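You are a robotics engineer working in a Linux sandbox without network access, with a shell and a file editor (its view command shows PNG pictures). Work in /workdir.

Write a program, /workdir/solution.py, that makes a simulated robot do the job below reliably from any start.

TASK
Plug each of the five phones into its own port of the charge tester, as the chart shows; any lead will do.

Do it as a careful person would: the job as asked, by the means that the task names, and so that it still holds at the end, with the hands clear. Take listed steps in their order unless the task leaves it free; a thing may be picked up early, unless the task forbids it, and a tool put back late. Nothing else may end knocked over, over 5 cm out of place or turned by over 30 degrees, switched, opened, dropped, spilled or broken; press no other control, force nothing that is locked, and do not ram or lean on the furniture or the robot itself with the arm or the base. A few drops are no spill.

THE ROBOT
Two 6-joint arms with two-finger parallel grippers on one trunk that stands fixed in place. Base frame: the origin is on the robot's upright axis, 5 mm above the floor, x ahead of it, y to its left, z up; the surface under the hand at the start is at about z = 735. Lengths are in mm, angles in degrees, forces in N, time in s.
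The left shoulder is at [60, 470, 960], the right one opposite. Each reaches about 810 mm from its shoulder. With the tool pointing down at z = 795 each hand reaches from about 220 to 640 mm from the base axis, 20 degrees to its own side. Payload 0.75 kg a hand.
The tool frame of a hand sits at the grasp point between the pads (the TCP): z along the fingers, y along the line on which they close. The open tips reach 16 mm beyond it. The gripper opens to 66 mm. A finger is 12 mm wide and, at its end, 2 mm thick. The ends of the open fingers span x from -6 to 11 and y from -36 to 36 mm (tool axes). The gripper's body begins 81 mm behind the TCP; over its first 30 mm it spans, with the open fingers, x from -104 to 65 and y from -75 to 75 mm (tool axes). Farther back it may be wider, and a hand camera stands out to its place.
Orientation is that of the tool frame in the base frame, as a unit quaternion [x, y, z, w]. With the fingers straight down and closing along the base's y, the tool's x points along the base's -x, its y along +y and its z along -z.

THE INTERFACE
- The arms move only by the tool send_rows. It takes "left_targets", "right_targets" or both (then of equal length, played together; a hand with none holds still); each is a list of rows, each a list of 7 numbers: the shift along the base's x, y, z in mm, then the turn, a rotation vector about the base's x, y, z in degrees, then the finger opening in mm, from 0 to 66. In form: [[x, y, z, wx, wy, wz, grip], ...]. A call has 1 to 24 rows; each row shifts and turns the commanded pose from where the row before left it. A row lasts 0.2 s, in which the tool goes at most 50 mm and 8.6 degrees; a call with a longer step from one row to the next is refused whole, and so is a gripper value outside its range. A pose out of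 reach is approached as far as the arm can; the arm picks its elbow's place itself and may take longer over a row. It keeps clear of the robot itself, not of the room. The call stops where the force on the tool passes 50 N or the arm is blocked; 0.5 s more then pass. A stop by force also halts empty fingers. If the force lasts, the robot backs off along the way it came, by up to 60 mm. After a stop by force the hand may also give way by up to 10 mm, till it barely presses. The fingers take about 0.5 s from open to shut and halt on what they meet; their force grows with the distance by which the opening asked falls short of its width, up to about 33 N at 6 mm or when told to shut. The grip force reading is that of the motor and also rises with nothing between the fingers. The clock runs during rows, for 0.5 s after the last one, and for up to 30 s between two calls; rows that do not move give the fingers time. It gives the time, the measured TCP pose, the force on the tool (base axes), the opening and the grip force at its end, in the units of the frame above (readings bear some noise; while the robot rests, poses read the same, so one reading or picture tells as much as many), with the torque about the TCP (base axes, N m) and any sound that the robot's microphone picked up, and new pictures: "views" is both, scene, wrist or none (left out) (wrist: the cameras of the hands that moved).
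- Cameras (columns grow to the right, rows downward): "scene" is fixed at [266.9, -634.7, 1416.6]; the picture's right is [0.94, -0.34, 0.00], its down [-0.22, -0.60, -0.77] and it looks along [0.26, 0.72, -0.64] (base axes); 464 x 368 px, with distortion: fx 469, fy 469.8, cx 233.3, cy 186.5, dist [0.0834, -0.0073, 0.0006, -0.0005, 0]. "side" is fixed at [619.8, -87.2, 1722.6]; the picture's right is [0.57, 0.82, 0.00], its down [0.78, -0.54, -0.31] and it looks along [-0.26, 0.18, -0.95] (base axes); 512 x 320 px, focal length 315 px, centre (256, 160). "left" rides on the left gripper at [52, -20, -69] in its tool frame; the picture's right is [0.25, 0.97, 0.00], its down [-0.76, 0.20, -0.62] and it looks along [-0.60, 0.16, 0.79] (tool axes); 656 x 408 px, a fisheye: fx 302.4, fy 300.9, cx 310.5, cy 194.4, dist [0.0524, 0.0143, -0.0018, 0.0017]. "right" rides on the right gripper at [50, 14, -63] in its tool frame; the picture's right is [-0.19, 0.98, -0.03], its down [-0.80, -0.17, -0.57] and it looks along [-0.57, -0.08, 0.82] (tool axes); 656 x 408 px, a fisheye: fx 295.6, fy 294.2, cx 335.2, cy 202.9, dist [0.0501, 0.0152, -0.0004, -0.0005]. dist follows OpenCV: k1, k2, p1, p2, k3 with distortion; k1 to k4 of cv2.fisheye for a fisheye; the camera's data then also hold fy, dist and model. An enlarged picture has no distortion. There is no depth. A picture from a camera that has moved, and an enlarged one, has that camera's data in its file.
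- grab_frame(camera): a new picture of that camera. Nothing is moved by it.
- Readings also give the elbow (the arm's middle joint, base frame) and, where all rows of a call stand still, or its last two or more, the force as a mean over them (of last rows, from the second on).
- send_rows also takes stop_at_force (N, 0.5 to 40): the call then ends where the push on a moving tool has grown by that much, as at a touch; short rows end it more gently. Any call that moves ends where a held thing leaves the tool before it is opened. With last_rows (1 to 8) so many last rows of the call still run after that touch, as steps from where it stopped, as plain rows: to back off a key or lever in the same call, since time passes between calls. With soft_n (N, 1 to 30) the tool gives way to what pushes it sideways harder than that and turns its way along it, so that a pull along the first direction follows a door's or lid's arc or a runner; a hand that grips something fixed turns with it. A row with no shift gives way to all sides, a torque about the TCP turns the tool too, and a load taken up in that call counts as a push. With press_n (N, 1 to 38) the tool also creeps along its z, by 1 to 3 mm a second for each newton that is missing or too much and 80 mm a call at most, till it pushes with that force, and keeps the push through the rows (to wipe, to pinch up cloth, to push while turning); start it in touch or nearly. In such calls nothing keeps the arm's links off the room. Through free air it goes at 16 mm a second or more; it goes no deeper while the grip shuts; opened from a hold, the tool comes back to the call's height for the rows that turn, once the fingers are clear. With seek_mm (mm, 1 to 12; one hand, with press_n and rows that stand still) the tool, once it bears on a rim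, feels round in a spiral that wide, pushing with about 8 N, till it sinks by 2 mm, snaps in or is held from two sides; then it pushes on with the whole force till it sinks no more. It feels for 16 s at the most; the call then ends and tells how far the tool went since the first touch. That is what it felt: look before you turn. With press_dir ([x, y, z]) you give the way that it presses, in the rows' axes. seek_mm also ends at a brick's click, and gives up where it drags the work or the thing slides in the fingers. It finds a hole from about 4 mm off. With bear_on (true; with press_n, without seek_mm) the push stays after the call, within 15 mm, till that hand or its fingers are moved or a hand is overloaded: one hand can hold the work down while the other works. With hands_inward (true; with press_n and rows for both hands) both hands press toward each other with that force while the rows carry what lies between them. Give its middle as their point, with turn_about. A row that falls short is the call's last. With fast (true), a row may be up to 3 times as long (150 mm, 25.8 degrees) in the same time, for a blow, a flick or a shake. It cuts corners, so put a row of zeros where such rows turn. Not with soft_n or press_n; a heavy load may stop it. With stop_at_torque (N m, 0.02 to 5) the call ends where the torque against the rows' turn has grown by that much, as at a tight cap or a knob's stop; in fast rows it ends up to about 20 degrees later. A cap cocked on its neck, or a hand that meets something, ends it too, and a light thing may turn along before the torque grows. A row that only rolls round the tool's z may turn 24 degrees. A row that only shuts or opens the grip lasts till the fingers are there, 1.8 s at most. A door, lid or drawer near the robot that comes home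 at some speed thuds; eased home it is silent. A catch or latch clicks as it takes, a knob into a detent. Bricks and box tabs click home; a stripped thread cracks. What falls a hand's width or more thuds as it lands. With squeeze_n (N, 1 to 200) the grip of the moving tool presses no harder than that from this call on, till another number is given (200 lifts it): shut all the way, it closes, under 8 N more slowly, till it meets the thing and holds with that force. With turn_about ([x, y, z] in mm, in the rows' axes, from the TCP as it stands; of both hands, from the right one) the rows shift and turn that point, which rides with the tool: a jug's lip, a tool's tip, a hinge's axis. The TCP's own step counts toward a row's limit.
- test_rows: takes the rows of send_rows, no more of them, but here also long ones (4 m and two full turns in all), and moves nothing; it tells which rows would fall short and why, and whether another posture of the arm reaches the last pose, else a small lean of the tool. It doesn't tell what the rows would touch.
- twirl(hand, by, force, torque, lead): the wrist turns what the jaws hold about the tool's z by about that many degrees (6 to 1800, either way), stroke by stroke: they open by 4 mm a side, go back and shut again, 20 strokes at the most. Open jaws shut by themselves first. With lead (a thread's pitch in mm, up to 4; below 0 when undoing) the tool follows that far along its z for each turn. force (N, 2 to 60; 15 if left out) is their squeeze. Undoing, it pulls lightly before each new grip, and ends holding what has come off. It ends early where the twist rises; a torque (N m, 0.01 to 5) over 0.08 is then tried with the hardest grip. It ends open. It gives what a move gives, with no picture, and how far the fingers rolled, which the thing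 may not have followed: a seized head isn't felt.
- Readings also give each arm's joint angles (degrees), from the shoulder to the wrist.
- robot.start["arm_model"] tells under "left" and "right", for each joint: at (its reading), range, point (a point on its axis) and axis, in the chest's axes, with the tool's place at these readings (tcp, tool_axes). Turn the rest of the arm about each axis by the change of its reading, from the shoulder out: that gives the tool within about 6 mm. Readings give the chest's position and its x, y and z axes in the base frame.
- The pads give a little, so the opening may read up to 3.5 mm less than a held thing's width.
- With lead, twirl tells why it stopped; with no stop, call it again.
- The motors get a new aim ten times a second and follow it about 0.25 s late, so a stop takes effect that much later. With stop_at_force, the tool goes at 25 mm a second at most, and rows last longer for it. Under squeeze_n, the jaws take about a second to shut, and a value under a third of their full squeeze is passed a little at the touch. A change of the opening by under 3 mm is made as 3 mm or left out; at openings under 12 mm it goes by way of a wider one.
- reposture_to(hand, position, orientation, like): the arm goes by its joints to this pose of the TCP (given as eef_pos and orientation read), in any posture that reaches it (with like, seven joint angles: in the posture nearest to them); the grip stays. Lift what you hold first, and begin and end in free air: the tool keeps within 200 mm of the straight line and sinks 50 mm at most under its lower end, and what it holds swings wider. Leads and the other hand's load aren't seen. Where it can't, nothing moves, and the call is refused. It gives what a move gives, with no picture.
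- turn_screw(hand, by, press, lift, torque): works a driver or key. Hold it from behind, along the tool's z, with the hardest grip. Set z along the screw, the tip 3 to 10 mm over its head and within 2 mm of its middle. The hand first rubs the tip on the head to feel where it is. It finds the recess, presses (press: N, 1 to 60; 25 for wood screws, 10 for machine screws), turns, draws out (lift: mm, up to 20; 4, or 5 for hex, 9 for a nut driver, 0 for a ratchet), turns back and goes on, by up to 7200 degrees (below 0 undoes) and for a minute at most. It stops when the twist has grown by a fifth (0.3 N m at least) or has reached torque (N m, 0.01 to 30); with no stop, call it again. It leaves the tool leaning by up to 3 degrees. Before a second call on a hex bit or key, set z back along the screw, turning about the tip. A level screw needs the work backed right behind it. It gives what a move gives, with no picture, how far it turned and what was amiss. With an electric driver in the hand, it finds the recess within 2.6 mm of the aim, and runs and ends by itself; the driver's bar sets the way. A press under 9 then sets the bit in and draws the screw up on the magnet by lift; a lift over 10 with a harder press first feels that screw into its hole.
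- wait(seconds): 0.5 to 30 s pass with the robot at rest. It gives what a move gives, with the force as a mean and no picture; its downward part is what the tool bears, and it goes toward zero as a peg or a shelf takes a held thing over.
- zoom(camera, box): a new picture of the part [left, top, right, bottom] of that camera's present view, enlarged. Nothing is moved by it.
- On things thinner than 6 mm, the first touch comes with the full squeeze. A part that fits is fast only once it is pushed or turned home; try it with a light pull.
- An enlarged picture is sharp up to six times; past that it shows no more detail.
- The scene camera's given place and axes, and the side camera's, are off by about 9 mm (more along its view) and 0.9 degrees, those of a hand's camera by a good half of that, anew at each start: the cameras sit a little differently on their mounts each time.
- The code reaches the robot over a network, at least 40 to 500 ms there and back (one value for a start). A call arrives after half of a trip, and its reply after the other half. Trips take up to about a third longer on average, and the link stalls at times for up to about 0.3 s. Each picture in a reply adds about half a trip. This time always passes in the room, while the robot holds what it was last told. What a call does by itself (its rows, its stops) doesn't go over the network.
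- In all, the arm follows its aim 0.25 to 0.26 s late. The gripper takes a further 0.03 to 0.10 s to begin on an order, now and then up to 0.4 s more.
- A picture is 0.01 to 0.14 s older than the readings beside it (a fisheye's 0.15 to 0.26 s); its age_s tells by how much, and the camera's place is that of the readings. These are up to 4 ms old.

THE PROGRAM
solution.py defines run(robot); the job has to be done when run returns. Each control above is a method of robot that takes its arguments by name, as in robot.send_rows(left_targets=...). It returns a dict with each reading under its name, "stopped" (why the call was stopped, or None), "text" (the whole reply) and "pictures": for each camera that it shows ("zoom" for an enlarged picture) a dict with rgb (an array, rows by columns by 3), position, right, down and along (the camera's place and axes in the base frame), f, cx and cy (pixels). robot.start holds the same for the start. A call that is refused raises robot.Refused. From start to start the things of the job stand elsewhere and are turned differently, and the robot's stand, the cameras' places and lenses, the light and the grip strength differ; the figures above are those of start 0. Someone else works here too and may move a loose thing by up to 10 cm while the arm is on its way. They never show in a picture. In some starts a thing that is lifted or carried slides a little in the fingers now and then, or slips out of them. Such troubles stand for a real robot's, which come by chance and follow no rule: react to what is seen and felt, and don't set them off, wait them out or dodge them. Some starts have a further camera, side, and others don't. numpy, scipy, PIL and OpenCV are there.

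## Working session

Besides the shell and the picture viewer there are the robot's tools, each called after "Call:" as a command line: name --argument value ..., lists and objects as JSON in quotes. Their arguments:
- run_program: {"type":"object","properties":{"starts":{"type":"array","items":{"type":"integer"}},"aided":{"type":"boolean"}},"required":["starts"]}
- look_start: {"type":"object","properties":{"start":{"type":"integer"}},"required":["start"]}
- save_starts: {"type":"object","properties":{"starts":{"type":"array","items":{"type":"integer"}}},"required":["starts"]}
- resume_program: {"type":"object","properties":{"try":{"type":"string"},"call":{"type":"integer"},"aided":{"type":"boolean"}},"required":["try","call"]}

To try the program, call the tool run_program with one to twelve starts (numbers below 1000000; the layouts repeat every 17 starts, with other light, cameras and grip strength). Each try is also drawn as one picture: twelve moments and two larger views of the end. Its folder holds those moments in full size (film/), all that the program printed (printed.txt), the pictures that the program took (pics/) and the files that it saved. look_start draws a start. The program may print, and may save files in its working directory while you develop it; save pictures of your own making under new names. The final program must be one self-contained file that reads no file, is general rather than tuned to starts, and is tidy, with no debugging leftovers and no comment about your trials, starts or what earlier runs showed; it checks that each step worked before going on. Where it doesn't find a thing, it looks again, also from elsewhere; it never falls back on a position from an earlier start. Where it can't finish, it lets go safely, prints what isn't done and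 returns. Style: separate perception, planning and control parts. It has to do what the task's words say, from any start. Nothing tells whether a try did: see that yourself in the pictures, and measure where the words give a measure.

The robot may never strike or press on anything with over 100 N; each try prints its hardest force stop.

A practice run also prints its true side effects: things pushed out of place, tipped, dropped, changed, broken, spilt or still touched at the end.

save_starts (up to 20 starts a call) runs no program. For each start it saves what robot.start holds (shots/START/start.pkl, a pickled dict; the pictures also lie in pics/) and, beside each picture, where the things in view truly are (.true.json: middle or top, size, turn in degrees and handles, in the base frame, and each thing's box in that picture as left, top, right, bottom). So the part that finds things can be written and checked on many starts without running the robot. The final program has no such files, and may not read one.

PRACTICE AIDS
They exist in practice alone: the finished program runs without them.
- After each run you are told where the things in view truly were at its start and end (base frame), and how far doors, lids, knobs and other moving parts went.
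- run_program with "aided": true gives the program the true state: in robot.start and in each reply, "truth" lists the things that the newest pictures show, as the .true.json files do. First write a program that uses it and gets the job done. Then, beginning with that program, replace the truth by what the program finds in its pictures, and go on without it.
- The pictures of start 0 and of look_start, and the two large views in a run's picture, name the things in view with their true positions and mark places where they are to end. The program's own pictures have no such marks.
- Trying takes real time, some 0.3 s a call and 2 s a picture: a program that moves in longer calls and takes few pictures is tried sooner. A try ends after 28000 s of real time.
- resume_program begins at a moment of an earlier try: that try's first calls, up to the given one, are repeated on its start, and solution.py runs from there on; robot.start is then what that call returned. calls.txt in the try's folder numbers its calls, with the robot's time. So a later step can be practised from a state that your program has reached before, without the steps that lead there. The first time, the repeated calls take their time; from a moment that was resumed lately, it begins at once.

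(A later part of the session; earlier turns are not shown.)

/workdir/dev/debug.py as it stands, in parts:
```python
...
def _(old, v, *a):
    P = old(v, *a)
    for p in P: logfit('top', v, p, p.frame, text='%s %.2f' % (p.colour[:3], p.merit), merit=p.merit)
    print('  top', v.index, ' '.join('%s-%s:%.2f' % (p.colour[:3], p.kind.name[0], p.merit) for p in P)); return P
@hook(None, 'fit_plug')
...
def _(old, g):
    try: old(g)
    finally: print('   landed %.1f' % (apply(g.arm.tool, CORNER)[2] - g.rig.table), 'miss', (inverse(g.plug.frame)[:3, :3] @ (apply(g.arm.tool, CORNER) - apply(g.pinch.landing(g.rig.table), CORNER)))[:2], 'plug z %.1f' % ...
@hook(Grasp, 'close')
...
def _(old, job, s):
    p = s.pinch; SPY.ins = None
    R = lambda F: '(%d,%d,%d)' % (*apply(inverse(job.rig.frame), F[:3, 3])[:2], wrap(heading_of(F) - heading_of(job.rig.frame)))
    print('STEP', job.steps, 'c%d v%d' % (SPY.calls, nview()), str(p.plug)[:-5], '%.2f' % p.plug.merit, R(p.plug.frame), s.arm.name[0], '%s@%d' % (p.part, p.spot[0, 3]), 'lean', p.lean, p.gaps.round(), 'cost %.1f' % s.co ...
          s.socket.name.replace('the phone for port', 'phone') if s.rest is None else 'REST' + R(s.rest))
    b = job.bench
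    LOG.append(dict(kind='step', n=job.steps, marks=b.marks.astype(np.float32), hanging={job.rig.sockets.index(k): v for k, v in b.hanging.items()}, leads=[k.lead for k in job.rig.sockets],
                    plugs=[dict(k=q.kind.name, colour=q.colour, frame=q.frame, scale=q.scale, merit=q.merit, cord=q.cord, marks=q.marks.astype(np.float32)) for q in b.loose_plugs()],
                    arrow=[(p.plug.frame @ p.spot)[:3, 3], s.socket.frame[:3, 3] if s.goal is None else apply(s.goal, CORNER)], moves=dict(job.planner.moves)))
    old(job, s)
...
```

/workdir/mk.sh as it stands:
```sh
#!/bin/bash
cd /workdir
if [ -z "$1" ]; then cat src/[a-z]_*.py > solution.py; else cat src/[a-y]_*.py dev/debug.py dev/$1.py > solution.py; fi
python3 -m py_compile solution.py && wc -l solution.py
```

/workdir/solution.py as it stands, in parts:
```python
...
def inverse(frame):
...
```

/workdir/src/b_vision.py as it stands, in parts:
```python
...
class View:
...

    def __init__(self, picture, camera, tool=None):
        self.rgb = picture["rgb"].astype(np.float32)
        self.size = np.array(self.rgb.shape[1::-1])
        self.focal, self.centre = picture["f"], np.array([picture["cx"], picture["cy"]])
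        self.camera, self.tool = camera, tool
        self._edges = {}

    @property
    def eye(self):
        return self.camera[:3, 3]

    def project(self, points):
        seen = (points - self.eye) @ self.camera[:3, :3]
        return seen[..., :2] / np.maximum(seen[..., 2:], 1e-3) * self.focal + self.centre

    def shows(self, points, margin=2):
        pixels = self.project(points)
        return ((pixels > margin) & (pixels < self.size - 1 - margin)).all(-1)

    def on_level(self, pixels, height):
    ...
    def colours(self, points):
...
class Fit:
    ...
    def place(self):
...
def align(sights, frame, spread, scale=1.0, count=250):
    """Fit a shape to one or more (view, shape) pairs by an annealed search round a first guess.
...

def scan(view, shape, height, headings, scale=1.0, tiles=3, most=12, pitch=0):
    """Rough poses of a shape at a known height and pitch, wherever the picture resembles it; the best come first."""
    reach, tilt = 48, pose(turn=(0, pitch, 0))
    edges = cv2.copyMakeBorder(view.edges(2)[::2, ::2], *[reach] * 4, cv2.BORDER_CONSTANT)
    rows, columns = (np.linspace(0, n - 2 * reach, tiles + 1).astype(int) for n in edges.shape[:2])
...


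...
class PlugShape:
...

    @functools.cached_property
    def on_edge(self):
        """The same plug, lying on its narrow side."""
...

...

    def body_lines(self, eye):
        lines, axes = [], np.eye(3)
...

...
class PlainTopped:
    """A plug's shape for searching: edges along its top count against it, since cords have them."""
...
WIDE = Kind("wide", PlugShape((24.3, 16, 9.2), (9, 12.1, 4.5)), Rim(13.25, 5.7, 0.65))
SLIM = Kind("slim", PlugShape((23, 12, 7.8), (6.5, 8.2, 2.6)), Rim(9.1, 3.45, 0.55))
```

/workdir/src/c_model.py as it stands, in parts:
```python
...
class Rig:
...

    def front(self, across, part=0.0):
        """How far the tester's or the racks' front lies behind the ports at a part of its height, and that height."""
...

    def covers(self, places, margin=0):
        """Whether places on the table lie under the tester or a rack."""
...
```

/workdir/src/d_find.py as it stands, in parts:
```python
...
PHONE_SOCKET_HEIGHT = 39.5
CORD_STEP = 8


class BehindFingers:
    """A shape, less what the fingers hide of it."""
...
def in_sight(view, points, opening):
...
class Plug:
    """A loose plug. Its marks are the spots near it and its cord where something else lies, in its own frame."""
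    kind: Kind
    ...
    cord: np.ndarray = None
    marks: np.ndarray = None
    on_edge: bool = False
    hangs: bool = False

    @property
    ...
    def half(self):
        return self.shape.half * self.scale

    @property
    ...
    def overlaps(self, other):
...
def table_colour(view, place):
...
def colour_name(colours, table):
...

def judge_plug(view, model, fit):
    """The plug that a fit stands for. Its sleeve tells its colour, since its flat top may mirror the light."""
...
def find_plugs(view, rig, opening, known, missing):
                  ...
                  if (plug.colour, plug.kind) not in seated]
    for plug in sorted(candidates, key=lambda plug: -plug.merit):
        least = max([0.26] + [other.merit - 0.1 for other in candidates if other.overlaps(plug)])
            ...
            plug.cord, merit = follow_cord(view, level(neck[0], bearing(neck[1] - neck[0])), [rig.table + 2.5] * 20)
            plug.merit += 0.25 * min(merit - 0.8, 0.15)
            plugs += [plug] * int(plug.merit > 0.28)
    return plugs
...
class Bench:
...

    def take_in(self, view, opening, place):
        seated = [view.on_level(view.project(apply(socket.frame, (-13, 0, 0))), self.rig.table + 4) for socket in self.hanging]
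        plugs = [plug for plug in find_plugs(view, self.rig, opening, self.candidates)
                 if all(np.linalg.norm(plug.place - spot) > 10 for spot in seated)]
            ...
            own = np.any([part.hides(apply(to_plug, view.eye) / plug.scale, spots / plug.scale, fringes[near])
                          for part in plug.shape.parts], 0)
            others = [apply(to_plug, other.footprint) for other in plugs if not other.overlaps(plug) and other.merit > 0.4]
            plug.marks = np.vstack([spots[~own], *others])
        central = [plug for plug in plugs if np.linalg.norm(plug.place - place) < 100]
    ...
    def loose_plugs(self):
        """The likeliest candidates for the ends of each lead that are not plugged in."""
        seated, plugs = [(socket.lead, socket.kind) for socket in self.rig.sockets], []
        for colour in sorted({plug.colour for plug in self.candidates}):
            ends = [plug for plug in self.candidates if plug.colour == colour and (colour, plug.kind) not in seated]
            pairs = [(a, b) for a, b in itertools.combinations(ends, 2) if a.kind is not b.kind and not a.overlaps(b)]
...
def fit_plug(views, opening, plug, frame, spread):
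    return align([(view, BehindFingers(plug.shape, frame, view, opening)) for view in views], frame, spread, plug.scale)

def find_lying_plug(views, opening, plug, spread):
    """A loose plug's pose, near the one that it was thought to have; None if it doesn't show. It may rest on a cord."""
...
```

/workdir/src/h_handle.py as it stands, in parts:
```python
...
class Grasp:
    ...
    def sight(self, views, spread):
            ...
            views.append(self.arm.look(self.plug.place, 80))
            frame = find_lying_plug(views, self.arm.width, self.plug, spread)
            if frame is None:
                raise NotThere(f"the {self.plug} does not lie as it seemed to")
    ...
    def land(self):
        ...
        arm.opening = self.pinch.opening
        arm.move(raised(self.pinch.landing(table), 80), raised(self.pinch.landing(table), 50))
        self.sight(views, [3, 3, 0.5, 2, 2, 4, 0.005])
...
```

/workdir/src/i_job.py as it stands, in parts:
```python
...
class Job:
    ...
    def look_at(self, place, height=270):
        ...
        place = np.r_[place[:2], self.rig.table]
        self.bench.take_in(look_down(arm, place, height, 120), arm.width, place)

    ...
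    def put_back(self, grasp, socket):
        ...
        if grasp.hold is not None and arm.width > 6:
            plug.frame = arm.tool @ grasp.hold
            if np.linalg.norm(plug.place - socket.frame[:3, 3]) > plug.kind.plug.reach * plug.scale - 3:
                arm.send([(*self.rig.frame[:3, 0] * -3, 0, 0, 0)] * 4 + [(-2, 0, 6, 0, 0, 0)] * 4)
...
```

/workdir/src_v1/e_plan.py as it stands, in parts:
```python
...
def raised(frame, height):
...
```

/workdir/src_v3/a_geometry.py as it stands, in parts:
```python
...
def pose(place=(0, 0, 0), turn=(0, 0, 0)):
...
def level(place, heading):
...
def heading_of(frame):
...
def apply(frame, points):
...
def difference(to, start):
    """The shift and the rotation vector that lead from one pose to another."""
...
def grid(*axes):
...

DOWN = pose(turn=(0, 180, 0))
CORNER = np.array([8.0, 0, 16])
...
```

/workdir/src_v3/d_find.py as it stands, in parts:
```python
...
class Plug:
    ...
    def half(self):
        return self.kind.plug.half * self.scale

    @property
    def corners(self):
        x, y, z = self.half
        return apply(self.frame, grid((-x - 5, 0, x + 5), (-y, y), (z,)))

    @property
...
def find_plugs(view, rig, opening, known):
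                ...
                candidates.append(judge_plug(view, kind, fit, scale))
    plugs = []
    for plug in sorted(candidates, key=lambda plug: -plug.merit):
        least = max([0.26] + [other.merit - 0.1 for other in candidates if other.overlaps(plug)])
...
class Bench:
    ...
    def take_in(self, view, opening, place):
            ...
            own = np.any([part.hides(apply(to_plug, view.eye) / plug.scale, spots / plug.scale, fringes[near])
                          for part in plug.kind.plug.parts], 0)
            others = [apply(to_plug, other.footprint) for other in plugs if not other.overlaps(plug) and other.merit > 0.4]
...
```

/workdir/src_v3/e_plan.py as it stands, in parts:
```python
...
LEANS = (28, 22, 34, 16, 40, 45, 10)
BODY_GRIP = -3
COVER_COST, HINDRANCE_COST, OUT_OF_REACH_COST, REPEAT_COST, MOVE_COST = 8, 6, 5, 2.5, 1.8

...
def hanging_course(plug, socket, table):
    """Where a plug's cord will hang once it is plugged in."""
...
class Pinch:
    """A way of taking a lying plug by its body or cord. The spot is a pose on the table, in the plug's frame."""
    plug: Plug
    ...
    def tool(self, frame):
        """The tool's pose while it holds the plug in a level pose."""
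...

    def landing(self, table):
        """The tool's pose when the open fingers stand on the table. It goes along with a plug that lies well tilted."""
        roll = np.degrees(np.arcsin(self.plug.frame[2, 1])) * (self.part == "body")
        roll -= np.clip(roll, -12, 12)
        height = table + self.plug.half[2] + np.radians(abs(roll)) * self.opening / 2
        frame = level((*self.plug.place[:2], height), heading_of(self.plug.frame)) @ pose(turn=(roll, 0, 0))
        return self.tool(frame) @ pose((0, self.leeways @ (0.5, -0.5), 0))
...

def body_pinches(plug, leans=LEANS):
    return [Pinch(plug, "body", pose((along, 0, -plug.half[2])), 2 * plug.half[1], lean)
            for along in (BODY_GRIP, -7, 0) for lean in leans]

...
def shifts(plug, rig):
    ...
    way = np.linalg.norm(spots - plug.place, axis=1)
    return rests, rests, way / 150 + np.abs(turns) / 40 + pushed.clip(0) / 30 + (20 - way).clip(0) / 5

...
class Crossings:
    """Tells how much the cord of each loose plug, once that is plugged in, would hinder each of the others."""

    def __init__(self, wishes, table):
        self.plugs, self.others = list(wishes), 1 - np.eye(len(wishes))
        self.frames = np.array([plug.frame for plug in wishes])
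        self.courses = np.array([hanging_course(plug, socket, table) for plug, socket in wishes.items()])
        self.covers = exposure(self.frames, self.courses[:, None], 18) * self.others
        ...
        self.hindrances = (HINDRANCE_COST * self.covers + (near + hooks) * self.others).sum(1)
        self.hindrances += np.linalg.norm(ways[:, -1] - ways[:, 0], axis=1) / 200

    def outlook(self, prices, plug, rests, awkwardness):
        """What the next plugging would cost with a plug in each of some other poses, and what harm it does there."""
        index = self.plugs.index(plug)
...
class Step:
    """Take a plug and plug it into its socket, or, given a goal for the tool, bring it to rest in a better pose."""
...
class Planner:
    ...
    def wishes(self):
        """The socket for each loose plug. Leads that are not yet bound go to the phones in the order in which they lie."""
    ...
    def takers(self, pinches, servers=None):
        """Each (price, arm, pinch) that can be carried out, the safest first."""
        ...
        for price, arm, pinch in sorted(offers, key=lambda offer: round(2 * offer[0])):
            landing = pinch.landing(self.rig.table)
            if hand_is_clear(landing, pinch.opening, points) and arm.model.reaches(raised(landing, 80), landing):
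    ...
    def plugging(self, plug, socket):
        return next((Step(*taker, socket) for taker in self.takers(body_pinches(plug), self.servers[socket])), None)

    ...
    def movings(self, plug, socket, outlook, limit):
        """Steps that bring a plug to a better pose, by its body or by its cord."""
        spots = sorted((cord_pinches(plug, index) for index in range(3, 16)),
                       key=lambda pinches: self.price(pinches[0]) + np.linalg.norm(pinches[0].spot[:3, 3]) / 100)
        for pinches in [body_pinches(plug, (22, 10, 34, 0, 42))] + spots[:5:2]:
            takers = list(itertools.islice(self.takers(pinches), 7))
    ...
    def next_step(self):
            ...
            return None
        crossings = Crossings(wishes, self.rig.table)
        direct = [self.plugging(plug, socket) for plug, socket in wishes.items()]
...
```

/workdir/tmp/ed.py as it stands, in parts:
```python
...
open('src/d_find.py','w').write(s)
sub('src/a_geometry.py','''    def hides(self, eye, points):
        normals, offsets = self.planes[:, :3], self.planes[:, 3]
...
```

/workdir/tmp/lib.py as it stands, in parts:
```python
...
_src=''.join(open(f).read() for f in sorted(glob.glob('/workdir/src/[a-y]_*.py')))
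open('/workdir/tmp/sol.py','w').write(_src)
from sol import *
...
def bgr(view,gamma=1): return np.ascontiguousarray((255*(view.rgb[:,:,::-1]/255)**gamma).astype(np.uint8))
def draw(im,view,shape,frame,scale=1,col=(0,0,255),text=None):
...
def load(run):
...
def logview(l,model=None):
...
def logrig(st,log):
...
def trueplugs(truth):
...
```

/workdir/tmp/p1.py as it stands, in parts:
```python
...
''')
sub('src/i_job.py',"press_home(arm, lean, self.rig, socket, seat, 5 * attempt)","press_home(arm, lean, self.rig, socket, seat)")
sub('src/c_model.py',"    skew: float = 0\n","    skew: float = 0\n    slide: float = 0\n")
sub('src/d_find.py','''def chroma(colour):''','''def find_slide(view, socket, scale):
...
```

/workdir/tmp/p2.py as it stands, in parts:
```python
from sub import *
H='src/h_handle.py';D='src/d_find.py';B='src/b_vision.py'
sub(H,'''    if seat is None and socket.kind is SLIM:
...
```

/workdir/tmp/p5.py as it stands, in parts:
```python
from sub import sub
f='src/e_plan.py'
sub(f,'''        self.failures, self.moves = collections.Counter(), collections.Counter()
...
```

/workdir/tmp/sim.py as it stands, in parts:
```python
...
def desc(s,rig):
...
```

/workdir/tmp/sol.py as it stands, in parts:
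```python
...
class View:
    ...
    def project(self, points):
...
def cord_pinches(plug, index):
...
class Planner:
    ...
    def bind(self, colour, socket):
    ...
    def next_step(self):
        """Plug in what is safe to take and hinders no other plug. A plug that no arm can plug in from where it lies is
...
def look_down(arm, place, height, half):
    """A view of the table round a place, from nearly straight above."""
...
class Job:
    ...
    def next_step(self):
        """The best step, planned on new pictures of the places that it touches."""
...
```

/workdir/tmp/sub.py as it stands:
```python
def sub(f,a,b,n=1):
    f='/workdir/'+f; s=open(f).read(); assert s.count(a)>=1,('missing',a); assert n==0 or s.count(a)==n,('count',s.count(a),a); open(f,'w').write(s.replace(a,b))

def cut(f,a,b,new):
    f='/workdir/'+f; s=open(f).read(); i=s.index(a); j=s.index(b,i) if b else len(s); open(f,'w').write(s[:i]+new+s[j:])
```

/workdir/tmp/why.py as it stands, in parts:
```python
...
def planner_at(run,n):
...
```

View /workdir/tmp/m.png

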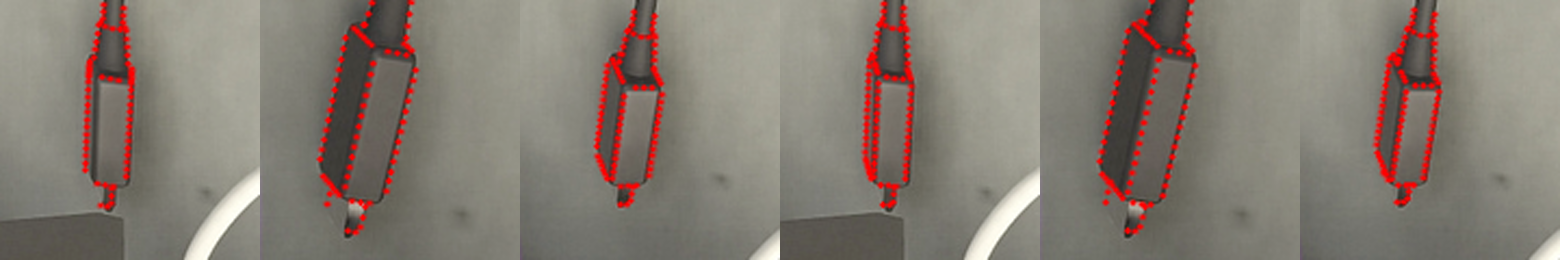

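```bash
cd /workdir/tmp && cat > t50.py <<'E'
from lib import *
D={}
for d in sorted(glob.glob('/workdir/runs/020_*')+glob.glob('/workdir/runs/01[789]_*')):
    run=d.split('/')[-1]
    try: st,log=load(run)
    except Exception: continue
    leads=None; n=0; seen=set()
    for l in log:
        if l['kind']=='step': leads=l['leads']; n=0
        if l['kind']=='fit' and l['what']=='lying' and leads:
            n+=1
            if n==2 and l['q']>0.4:
                r=np.degrees(np.arcsin(l['frame'][2,1])); p=-np.degrees(np.arcsin(l['frame'][2,0]))
                D.setdefault((l['k'],l['col'] in leads),[]).append((abs(r),p))
for k,v in sorted(D.items()):
    v=np.array(v); print(k,len(v),'roll',np.sort(v[:,0])[::-1][:14].round(),'pitch',np.sort(v[:,1])[::-1][:8].round())
E
python3 t50.py
```

```text
('slim', False) 114 roll [9. 8. 6. 5. 5. 4. 4. 4. 4. 4. 3. 3. 3. 3.] pitch [15. 12. 11. 11.  7.  5.  4.  4.]
('slim', True) 67 roll [33. 29. 28. 17. 15.  5.  4.  4.  4.  3.  3.  3.  3.  3.] pitch [17. 16. 16. 13. 12. 10.  9.  9.]
('wide', False) 76 roll [35. 33.  3.  3.  2.  2.  2.  2.  2.  2.  2.  2.  2.  1.] pitch [28. 27. 10.  4.  3.  3.  3.  2.]
('wide', True) 107 roll [3. 3. 2. 2. 2. 2. 2. 1. 1. 1. 1. 1. 1. 1.] pitch [16. 12. 10. 10.  9.  8.  7.  7.]
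```

```bash
cd /workdir/tmp && cat > p3.py <<'E'
from sub import *
H='src/h_handle.py';D='src/d_find.py';B='src/b_vision.py';P='src/e_plan.py';J='src/i_job.py'
sub(B,'''most=12, pitch=0):
    """Rough poses of a shape at a known height and pitch, wherever the picture resembles it; the best come first."""
    reach, tilt = 48, pose(turn=(0, pitch, 0))
''','''most=12, tilt=LEVEL):
    """Rough poses of a shape at a known height and tilt, wherever the picture resembles it; the best come first."""
    reach = 48
''')
sub('src/a_geometry.py',"DOWN = pose(turn=(0, 180, 0))","LEVEL, DOWN = pose(), pose(turn=(0, 180, 0))")
cut(B,"    @functools.cached_property\n    def on_edge","    def body_lines",'''    def height(self, tilt):
        """How high the middle is above the table that the plug rests on."""
        return max(np.abs(tilt[2, :3]) @ corner for corner in (self.half, (self.reach, *self.nose[1:])))

''')
cut(D,"    on_edge: bool = False","\n    @property\n    def place(self):\n        return self.frame[:3, 3]\n\n    @property\n    def half",'')
sub(D,"return self.shape.half * self.scale\n",'''return self.kind.plug.half * self.scale

    @property
    def hangs(self):
        """Whether its cord, draped over another, holds it nose down."""
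        return self.frame[2, 0] < -0.35
''')
sub(D,"plug.shape.parts","plug.kind.plug.parts")
sub(D,'''    return align([(view, BehindFingers(plug.shape, frame, view, opening)) for view in views], frame, spread, plug.scale)''','''    sights = [(view, BehindFingers(plug.kind.plug, frame, view, opening)) for view in views]
    return align(sights, frame, spread, plug.scale)''')
cut(D,"def judge_plug(","    for plug in sorted(candidates",'''def judge_plug(view, kind, fit, scale, doubt):
    """The plug that a fit stands for. Its sleeve tells its colour, since its flat top may mirror the light."""
    x, y, z = kind.plug.half * fit.scale
    table = table_colour(view, fit.place)
    top, sleeve = (colour_name(view.colours(apply(fit.frame, spots)), table)
                   for spots in (grid(np.linspace(3 - x, x - 3, 6), np.linspace(2.5 - y, y - 2.5, 5), (z,)),
                                 grid(-x - np.arange(2, 9), (-0.8, 0, 0.8), (1,))))
    doubt += 0.12 * (top != sleeve) + 0.06 * (sleeve == "white") + 0.02 * (kind is SLIM)
    return Plug(kind, sleeve, fit.frame, scale, fit.quality - doubt)


def find_likenesses(view, rig, opening, known, kind, turn=(0, 0, 0)):
    """All that looks like a plug of one kind at one tilt. Known plugs are looked for with care."""
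    shape, scale, tilt, odd = PlainTopped(kind.plug), rig.scale(kind), pose(turn=turn), any(turn)
    height = rig.table + kind.plug.height(tilt) * scale
    guesses = [(frame, 1.5) for frame in scan(view, shape, height, range(-180, 180, 10), scale, 4, 25 if odd else 50, tilt)]
    guesses += [(level((*plug.place[:2], height), heading_of(plug.frame)) @ tilt, 3) for plug in known if plug.kind is kind]
    for frame, spread in guesses:
        if not rig.covers(frame[:3, 3]) and in_sight(view, Plug(kind, "", frame, scale).corners, opening).all():
            fit = align([(view, shape)], frame, [spread, spread, 0, 10 * odd, 6 * odd, 6, 0.015], scale, count=100)
            yield judge_plug(view, kind, fit, scale, 0.09 * odd)


def find_plugs(view, rig, opening, known, missing):
    """The loose plugs in a view, each as both kinds if that is in doubt. Missing kinds are sought at odd tilts too."""
    sought = [(WIDE,), (SLIM,), *itertools.product(missing, ODD_TILTS)]
    candidates = [plug for what in sought for plug in find_likenesses(view, rig, opening, known, *what)
                  if not rig.holds(plug.colour, plug.kind)]
    plugs = []
''')
sub(D,"CORD_STEP = 8\n","CORD_STEP = 8\nODD_TILTS = ((0, 28, 0), (0, 48, 0), (45, 0, 0), (-45, 0, 0))\n")
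sub('src/c_model.py','''    def front(self, across''','''    def holds(self, lead, kind):
        return any(socket.lead == lead and socket.kind is kind for socket in self.sockets)

    def front(self, across''')
sub(D,'''        seated, plugs = [(socket.lead, socket.kind) for socket in self.rig.sockets], []
''','''        plugs = []
''')
sub(D,"plug.colour == colour and (colour, plug.kind) not in seated]","plug.colour == colour and not self.rig.holds(colour, plug.kind)]")
sub(D,"def take_in(self, view, opening, place):",'''def missing_kinds(self):
        found = [plug.kind for plug in self.loose_plugs() if plug.merit > 0.33 and plug.frame[2, 2] > 0.95]
        return [kind for kind in (WIDE, SLIM)
                if found.count(kind) < sum(socket.kind is kind and not socket.lead for socket in self.rig.sockets)]

    def take_in(self, view, opening, place, missing):''')
sub(D,"find_plugs(view, self.rig, opening, self.candidates)","find_plugs(view, self.rig, opening, self.candidates, missing)")
sub(J,"self.bench.take_in(look_down(arm, place, height, 120), arm.width, place)",'''missing = self.bench.missing_kinds() if self.sweeps > 1 else []
        self.bench.take_in(look_down(arm, place, height, 120), arm.width, place, missing)''')
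sub(J,'''            plug.frame = arm.tool @ grasp.hold
            if np.linalg.norm(plug.place - socket.frame[:3, 3]) > plug.kind.plug.reach * plug.scale - 3:''','''            distance = np.linalg.norm(difference(arm.tool @ grasp.hold, socket.frame)[:3])
            if distance > plug.kind.plug.reach * plug.scale - 3:''')
# planning
sub(P,"MOVE_COST = 8, 6, 5, 2.5, 1.8","MOVE_COST, WIDE_FIRST_COST = 8, 6, 5, 2.5, 1.8, 7")
sub(P,'''would hinder each of the others."""

    def __init__(self, wishes, table):''','''would hinder each of the others.

    A wide plug also hinders the slim one of its own lead, which is lighter and is dragged and rolled over by the cord.
    """

    def __init__(self, wishes, rig):''')
sub(P,"hanging_course(plug, socket, table) for plug, socket in wishes.items()","hanging_course(plug, socket, rig.table) for plug, socket in wishes.items()")
sub(P,"axis=1) / 200\n\n    def outlook","""axis=1) / 200
        self.hindrances += [(plug.kind is WIDE) * (1 if rig.holds(plug.colour, SLIM) else WIDE_FIRST_COST) for plug in wishes]

    def outlook""")
sub(P,"Crossings(wishes, self.rig.table)","Crossings(wishes, self.rig)")
sub(P,'''        roll -= np.clip(roll, -12, 12)
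        height = table + self.plug.half[2] + np.radians(abs(roll)) * self.opening / 2
''','''        roll = np.clip(roll - np.clip(roll, -12, 12), -38, 38)
        height = table + self.plug.half[2] + np.radians(abs(roll)) * self.opening / 2
        height = max(height, self.plug.place[2] - 2) if self.plug.hangs and self.part == "body" else height
''')
sub(P,"        return next((Step(*taker, socket) for taker in self.takers(body_pinches(plug), self.servers[socket])), None)",
'''        takers = () if plug.hangs else self.takers(body_pinches(plug), self.servers[socket])
        return next((Step(*taker, socket) for taker in takers), None)''')
sub(P,"for index in range(3, 16)),","for index in (range(11, 20) if plug.hangs else range(3, 16))),")
E
python3 p3.py; grep -n "def cord_pinches" -A8 ../src/e_plan.py
```

```text
80:def cord_pinches(plug, index):
81-    place = (*plug.cord[index, :2], plug.place[2] - plug.half[2])
82-    heading = bearing(plug.cord[index - 2] - plug.cord[index + 1])
83-    return [Pinch(plug, "cord", inverse(plug.frame) @ level(place, heading + turn), 2 * PlugShape.CORD, lean)
84-            for turn in (0, 180) for lean in (12, 0, 25, 38)]
85-
86-
87-def shifts(plug, rig):
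88-    """Ways to lay a plug down before the rig, about as its cord would turn it.
```

```bash
cd /workdir/tmp && cat > p4.py <<'E'
from sub import *
H='src/h_handle.py';D='src/d_find.py';B='src/b_vision.py';P='src/e_plan.py';J='src/i_job.py'
sub(D,'''where something else lies, in its own frame."""''','''where something else lies, in its flat frame."""''')
sub(D,"    marks: np.ndarray = None\n","    marks: np.ndarray = None\n    table: float = 0\n")
sub(D,'''    @property
    def hangs(self):''','''    @property
    def flat(self):
        """The pose that it would have if it lay flat on the table."""
        return level((*self.place[:2], self.table + self.half[2]), heading_of(self.frame))

    @property
    def hangs(self):''')
sub(D,"            plug.merit += 0.25 * min(merit - 0.8, 0.15)\n","            plug.merit, plug.table = plug.merit + 0.25 * min(merit - 0.8, 0.15), rig.table\n")
sub(D,'''            others = [apply(to_plug, other.footprint) for other in plugs if not other.overlaps(plug) and other.merit > 0.4]
            plug.marks = np.vstack([spots[~own], *others])''','''            others = [other.footprint for other in plugs if not other.overlaps(plug) and other.merit > 0.4]
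            plug.marks = apply(inverse(plug.flat), np.vstack([marks[near][~own], *others]))''')
sub(P,"plug.frame","plug.flat",0)
sub(P,"np.arcsin(self.plug.flat[2, 1])","np.arcsin(self.plug.frame[2, 1])")
sub(P,"in the plug's frame.","in the plug's flat frame.")
cut(P,"    def landing(self, table):","    @property\n    def risk",'''    @property
    def landing(self):
        """The tool's pose when the open fingers stand on the table. It goes along with a plug that is rolled or hangs."""
        frame = self.plug.flat
        if self.part == "body":
            roll = np.degrees(np.arcsin(self.plug.frame[2, 1]))
            roll = np.clip(roll - np.clip(roll, -12, 12), -38, 38)
            height = max(np.radians(abs(roll)) * self.opening / 2, self.plug.hangs * (self.plug.place[2] - frame[2, 3] - 2))
            frame = frame @ pose((0, 0, height), (roll, 0, 0))
        return self.tool(frame) @ pose((0, self.leeways @ (0.5, -0.5), 0))

''')
sub(P,"pinch.landing(self.rig.table)","pinch.landing")
sub(H,"self.pinch.landing(table)","self.pinch.landing",0)
sub('dev/debug.py',"g.pinch.landing(g.rig.table)","g.pinch.landing")
sub('dev/debug.py',"(p.plug.frame @ p.spot)","(p.plug.flat @ p.spot)")
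sub('dev/debug.py',"'%s-%s:%.2f' % (p.colour[:3], p.kind.name[0], p.merit)","'%s-%s%s:%.2f' % (p.colour[:3], p.kind.name[0], '!' * int(p.frame[2, 2] < 0.95), p.merit)")
sub('dev/debug.py',"'%.2f' % p.plug.merit, R","'%.2f' % p.plug.merit + '!' * int(p.plug.frame[2, 2] < 0.95), R")
sub(P,"(*plug.cord[index, :2], plug.place[2] - plug.half[2])","(*plug.cord[index, :2], plug.table)")
sub(P,"    return rests, rests, way / 150 + np.abs(turns) / 40 + pushed.clip(0) / 30 + (20 - way).clip(0) / 5",
"""    doubts = way / 150 + np.abs(turns) / 40 + pushed.clip(0) / 30 + (20 + 40 * plug.hangs - way).clip(0) / 5
    return raised(rests, 9 * plug.hangs), rests, doubts""")
sub(H,'''            frame = find_lying_plug(views, self.arm.width, self.plug, spread)
''','''            frame = find_lying_plug(views, self.arm.width, self.plug, spread + self.plug.hangs * np.r_[1, 0, 3, 6, 4, 2, 0])
''')
E
python3 p4.py; cd .. ; ./mk.sh e12; cat tmp/t36.py | head -30; grep -n "landing" tmp/why.py tmp/steps.py tmp/t36.py; awk 'length>125' solution.py | wc -l
```

```text
2198 solution.py
from why import *
for run in sys.argv[1:]:
    pl,b,rig,l=planner_at(run,0); st,log=load(run); b.candidates=[]; b.marks=b.marks[:0]
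    for x in log:
        if x['kind']=='step': break
        if x['kind']=='view' and x['tag']=='look_down': b.take_in(logview(x),x['width'],x['place'])
    print(run,' '.join('%s-%s:%.2f'%(p.colour[:3],p.kind.name[0],p.merit) for p in b.loose_plugs())); b.watched=[]; t=time.time()
    ims,out=play(b,pl,25,False)
    print('   ',' '.join('%s-%s%s:%.1f'%(s.pinch.plug.colour[:3],s.pinch.plug.kind.name[0],'' if s.rest is None else '>'+s.pinch.part.upper(),s.cost) for s in out),'%.0fs'%(time.time()-t),flush=True)
24
```

```bash
cd /workdir/tmp && grep -n "Plug(\|Crossings(\|take_in" why.py steps.py sim*.py | cut -c1-220; sed -n 1,16p why.py | cut -c1-220
```

```text
why.py:10:    pl,b,rig,l=planner_at(sys.argv[1],int(n)); w=pl.wishes(); c=Crossings(w,rig.table); print('step',n)
steps.py:6:    b.candidates=[Plug(WIDE if p['k']=='wide' else SLIM,p['colour'],p['frame'],p['scale'],p['merit'],p['cord'],p['marks'].astype(float)) for p in l['plugs']]; return b
sim.py:51:        if l['kind']=='view' and l['tag']=='look_down' and l['index']<=int(sys.argv[2]): bench.take_in(logview(l),l['width'],l['place'])
from steps import *
def planner_at(run,n):
    st,log,rig,arms,pairs=setup(run); l=[l for l in log if l['kind']=='step' and l['n']==n][0]
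    b=benchof(l,rig); pl=Planner(arms,rig,b,pairs)
    for s in rig.sockets:
        if s.lead: pl.bind(s.lead,s)
    return pl,b,rig,l
if __name__=='__main__':
  for n in sys.argv[2:]:
    pl,b,rig,l=planner_at(sys.argv[1],int(n)); w=pl.wishes(); c=Crossings(w,rig.table); print('step',n)
    for p,s in w.items():
        d=pl.plugging(p,s); print(' ',str(p),s.name,desc(d,rig) if d else None,'hind %.1f'%c.hindrance(p))
  print({s.name:[a.name[0]+str(l) for a,l in v] for s,v in pl.servers.items()}, rig.values[:4])
```

```bash
cd /workdir/tmp && sed -i "s/p\['marks'\].astype(float))/p['marks'].astype(float),rig.table)/" steps.py && sed -i "s/Crossings(w,rig.table)/Crossings(w,rig)/; s/c.hindrance(p)/c.hindrances[c.plugs.index(p)]/" why.py && sed -i "s/x\['place'\])/x['place'],[])/" t36.py && cat > t51.py <<'E'
from why import *
for a in sys.argv[1:]:
    run,col=a.split(':'); run='020_start'+run; st,log=load(run); last=[l for l in log if l['kind']=='step'][-1]
    pl,b,rig,l=planner_at(run,last['n']); b.candidates=[]
    res=eval(open('/workdir/runs/%s/printed.txt'%run).read().split('sweeps 12 ')[1].split('\n')[0])
    for pair,leads in zip(pl.pairs,res):
        for s,c in zip(pair,leads):
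            s.lead=c
            if c: pl.bind(c,s); b.hanging.setdefault(s,apply(s.frame,np.c_[-np.arange(31,200,8),np.zeros((22,2))]))
    V=[x for x in log if x['kind']=='view' and x['tag']=='look_down'][-11:]
    for x in V:
        b.take_in(logview(x),x['width'],x['place'],b.missing_kinds())
        P=b.loose_plugs()
        if P and np.linalg.norm((P[0].place-x['place'])[:2])<100:
            s=pl.next_step(); print(run,x['index'],[(str(p),'%.2f'%p.merit,p.frame[2,:2].round(2)) for p in P],desc(s,rig) if s else None,flush=True)
E
(python3 t51.py 88:black 94:white 95:blue > a.txt 2>&1 &) ; python3 t51.py 98:blue 100:purple; sleep 30; cat a.txt
```

```text
020_start98 281 [('blue slim plug', '0.37', array([-0.7, -0. ]))] blue slim        (-11,80,10) l cord@-98 lean 12 gaps [16. 16.] cost 15.6 -> REST(-85,51,10)
020_start100 200 [('purple slim plug', '0.38', array([-0.77,  0.19]))] None
020_start100 202 [('purple slim plug', '0.39', array([-0.48,  0.11]))] None
020_start100 208 [('purple slim plug', '0.39', array([-0.81,  0.19]))] None
020_start94 227 [('white slim plug', '0.40', array([-0.87, -0.25]))] white slim       (-71,81,21) l body@-7 lean 10 gaps [ 5. 16.] cost 11.7 -> REST(-77,153,47)
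020_start94 228 [('white slim plug', '0.43', array([0., 0.]))] white slim       (-65,85,49) r body@-7 lean 34 gaps [2. 6.] cost 12.9 -> REST(-77,153,40)
020_start94 231 [('white slim plug', '0.44', array([0., 0.]))] white slim       (-63,85,48) r body@-7 lean 34 gaps [2. 4.] cost 13.1 -> REST(-77,153,40)
```

```bash
cd /workdir/tmp && (python3 t36.py 020_start{85,86,88,90,92,94} > a.txt 2>&1 &) ; python3 t36.py 020_start{95,96,97,98,99,100} | grep -v ^020; sleep 15; grep -v ^020 a.txt
```

```text
    whi-w>CORD:1.7 pur-s:1.3 pur-w>BODY:3.8 gre-s:2.7 gre-w:1.8 blu-s>CORD:4.3 bla-s:1.9 bla-w:1.4 pur-w:1.9 whi-s:4.7 blu-w>BODY:4.4 blu-s:0.9 blu-w:1.3 whi-w:2.8 8s
    pur-w>CORD:-0.2 pur-s:0.1 whi-w>BODY:2.3 whi-s:0.3 blu-s:1.3 bla-s:5.1 bla-w>CORD:5.2 blu-w:1.7 whi-w:1.7 gre-w>CORD:5.4 pur-w:2.8 gre-s:0.4 bla-w:1.6 gre-w:1.6 9s
    gre-s:0.6 gre-w:1.1 blu-s:1.8 whi-w>BODY:2.2 whi-s:0.5 pur-w>BODY:3.0 pur-s:0.3 bla-s:3.8 blu-w>CORD:0.9 pur-w:2.1 bla-w:4.1 blu-w:1.5 whi-w:1.6 7s
    pur-s:0.2 whi-s:2.9 pur-w>BODY:3.5 gre-s:0.6 gre-w:1.4 pur-w:2.1 bla-w>BODY:6.2 blu-s:2.7 blu-w:5.7 bla-s:3.1 bla-w:3.6 whi-w:2.3 10s
    blu-w>BODY:-1.3 pur-s:0.3 gre-s>CORD:3.0 bla-s:1.4 whi-s>BODY:4.9 blu-s:0.9 gre-s:3.8 gre-w:3.5 bla-w:1.7 blu-w:1.5 pur-w:2.0 whi-w>BODY:5.1 whi-s:0.2 whi-w:1.6 12s
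    gre-s>BODY:-0.9 pur-s:0.3 whi-w>BODY:3.4 whi-s:0.4 blu-s:3.6 bla-w>BODY:6.5 blu-w:2.1 bla-s:0.9 whi-w:2.6 gre-w>BODY:7.1 bla-w:1.9 pur-w:2.3 gre-s:0.4 gre-w:1.5 10s
Traceback (most recent call last):
  File "/workdir/tmp/t36.py", line 1, in <module>
    from why import *
  File "/workdir/tmp/why.py", line 1, in <module>
    from steps import *
  File "/workdir/tmp/steps.py", line 2, in <module>
    from sim import *
  File "/workdir/tmp/sim.py", line 2, in <module>
    from lib import *
  File "/workdir/tmp/lib.py", line 9, in <module>
    np.set_printoptions(precision=2,suppress=True,linewidth=200)
    ^^
NameError: name 'n020_start95 192 [('blue slim plug', '0.37', array([0., 0.]))] blue slim        (-84,237,59) l body@-3 lean 28 gaps [16. 16.] cost 9.5 -> phone 1
```

```bash
cd /workdir/tmp && sed -i "s#^open('/workdir/tmp/sol.py','w').write(_src)#if open('/workdir/tmp/sol.py').read()!=_src: open('/workdir/tmp/sol.py','w').write(_src)#" lib.py && python3 -c "
from sub import *
sub('src/d_find.py','(45, 0, 0), (-45, 0, 0))','(55, 0, 0), (-55, 0, 0))')" && cat > t52.py <<'E'
from why import *
run='020_start100'; st,log=load(run); last=[l for l in log if l['kind']=='step'][-1]
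pl,b,rig,l=planner_at(run,last['n']); b.candidates=[]
res=eval(open('/workdir/runs/%s/printed.txt'%run).read().split('sweeps 12 ')[1].split('\n')[0])
for pair,leads in zip(pl.pairs,res):
    for s,c in zip(pair,leads):
        s.lead=c
        if c: pl.bind(c,s)
x=[x for x in log if x['kind']=='view' and x['index']==202][0]; v=logview(x)
b.take_in(v,x['width'],x['place'],[SLIM]); p=b.loose_plugs()[0]; print(p.place,heading_of(p.frame),pl.wishes().keys().__len__(),rig.values[:4])
print(len(list(pl.takers(body_pinches(p,(22,10,34,0,42))))),[len(list(pl.takers(cord_pinches(p,i)))) for i in range(3,20)])
im=bgr(v); draw(im,v,SLIM.plug,p.frame,p.scale)
for u in v.project(p.cord): cv2.circle(im,tuple(u.astype(int)),2,(0,255,255),-1)
cv2.imwrite('m.png',im)
E
python3 t52.py; python3 t51.py 88:black
```

```text
[501.11 -47.89 740.15] -152.8941400704107 1 [533.46 117.93 773.81   3.04]
0 [0, 0, 0, 0, 0, 0, 0, 0, 0, 0, 0, 0, 0, 0, 0, 0, 0]
```

View /workdir/tmp/m.png

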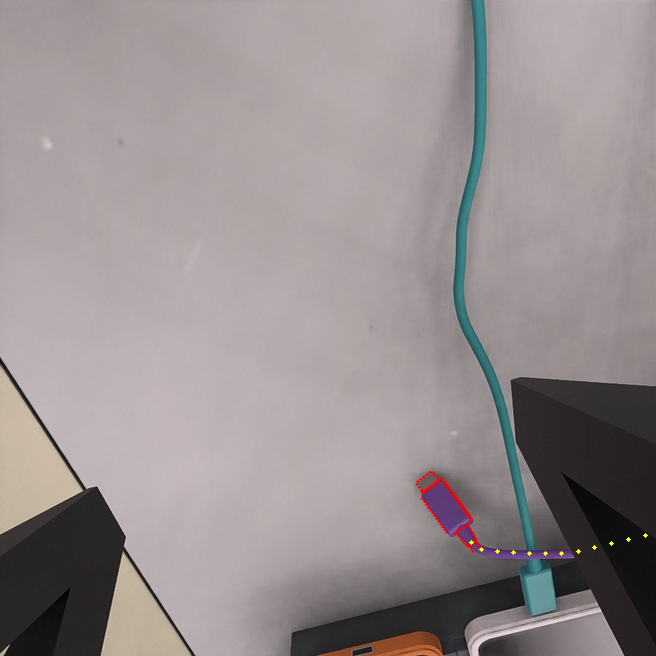

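```bash
cd /workdir/tmp && python3 - <<'E'
from sub import *
P='src/e_plan.py'
sub(P,'''def body_pinches(plug, leans=LEANS):
    return [Pinch(plug, "body", pose((along, 0, -plug.half[2])), 2 * plug.half[1], lean)
            for along in (BODY_GRIP, -7, 0) for lean in leans]''','''def body_pinches(plug, leans=LEANS, turns=(0,)):
    return [Pinch(plug, "body", level((along, 0, -plug.half[2]), turn), 2 * plug.half[1], lean)
            for turn in turns for along in (BODY_GRIP, -7, 0) for lean in leans]''')
sub(P,"body_pinches(plug, (22, 10, 34, 0, 42))","body_pinches(plug, (22, 10, 34, 0, 42), (0, 180))")
E
python3 t51.py 100:purple; cat > t53.py <<'E'
from lib import *
st,log=load('020_start88'); rig=logrig(st,log); V={l['index']:l for l in log if l['kind']=='view'}
for i in (141,153,160):
    l=V[i]; v=logview(l); T=[t for t in trueplugs(l['truth']) if t[:2]==('black','slim')][0]
    for tilt in ((55,0,0),(-55,0,0),(70,0,0)):
        P=[p for p in find_likenesses(v,rig,66,[],SLIM,tilt) if np.linalg.norm(p.place-T[2])<12]
        print(i,tilt,[(p.colour,'%.2f'%p.merit,'%.2f'%align([(v,SLIM.plug)],p.frame,[.5,.5,0,5,2,2,0],p.scale).quality,int(np.degrees(np.arcsin(p.frame[2,1])))) for p in P])
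E
python3 t53.py
```

```text
020_start100 200 [('purple slim plug', '0.38', array([-0.77,  0.19]))] purple slim      (-43,-164,-148) r body@-3 lean 22 gaps [16. 16.] cost 2.7 -> REST(-92,-268,-111)
020_start100 202 [('purple slim plug', '0.39', array([-0.48,  0.11]))] purple slim      (-40,-163,-155) r body@-3 lean 22 gaps [16. 16.] cost 2.4 -> REST(-92,-268,-114)
020_start100 208 [('purple slim plug', '0.39', array([-0.81,  0.19]))] purple slim      (-42,-164,-146) r body@-3 lean 22 gaps [16. 16.] cost 2.0 -> REST(-92,-268,-110)
141 (55, 0, 0) [('black', '0.17', '0.38', 46)]
141 (-55, 0, 0) []
141 (70, 0, 0) [('white', '0.10', '0.26', 72)]
153 (55, 0, 0) []
153 (-55, 0, 0) []
153 (70, 0, 0) [('black', '0.38', '0.58', 63)]
160 (55, 0, 0) []
160 (-55, 0, 0) []
160 (70, 0, 0) []
```

```bash
cd /workdir && sed -i 's/(55, 0, 0), (-55, 0, 0))/(60, 0, 0), (-60, 0, 0))/' src/d_find.py && ./mk.sh e12
```

```text
2198 solution.py
```

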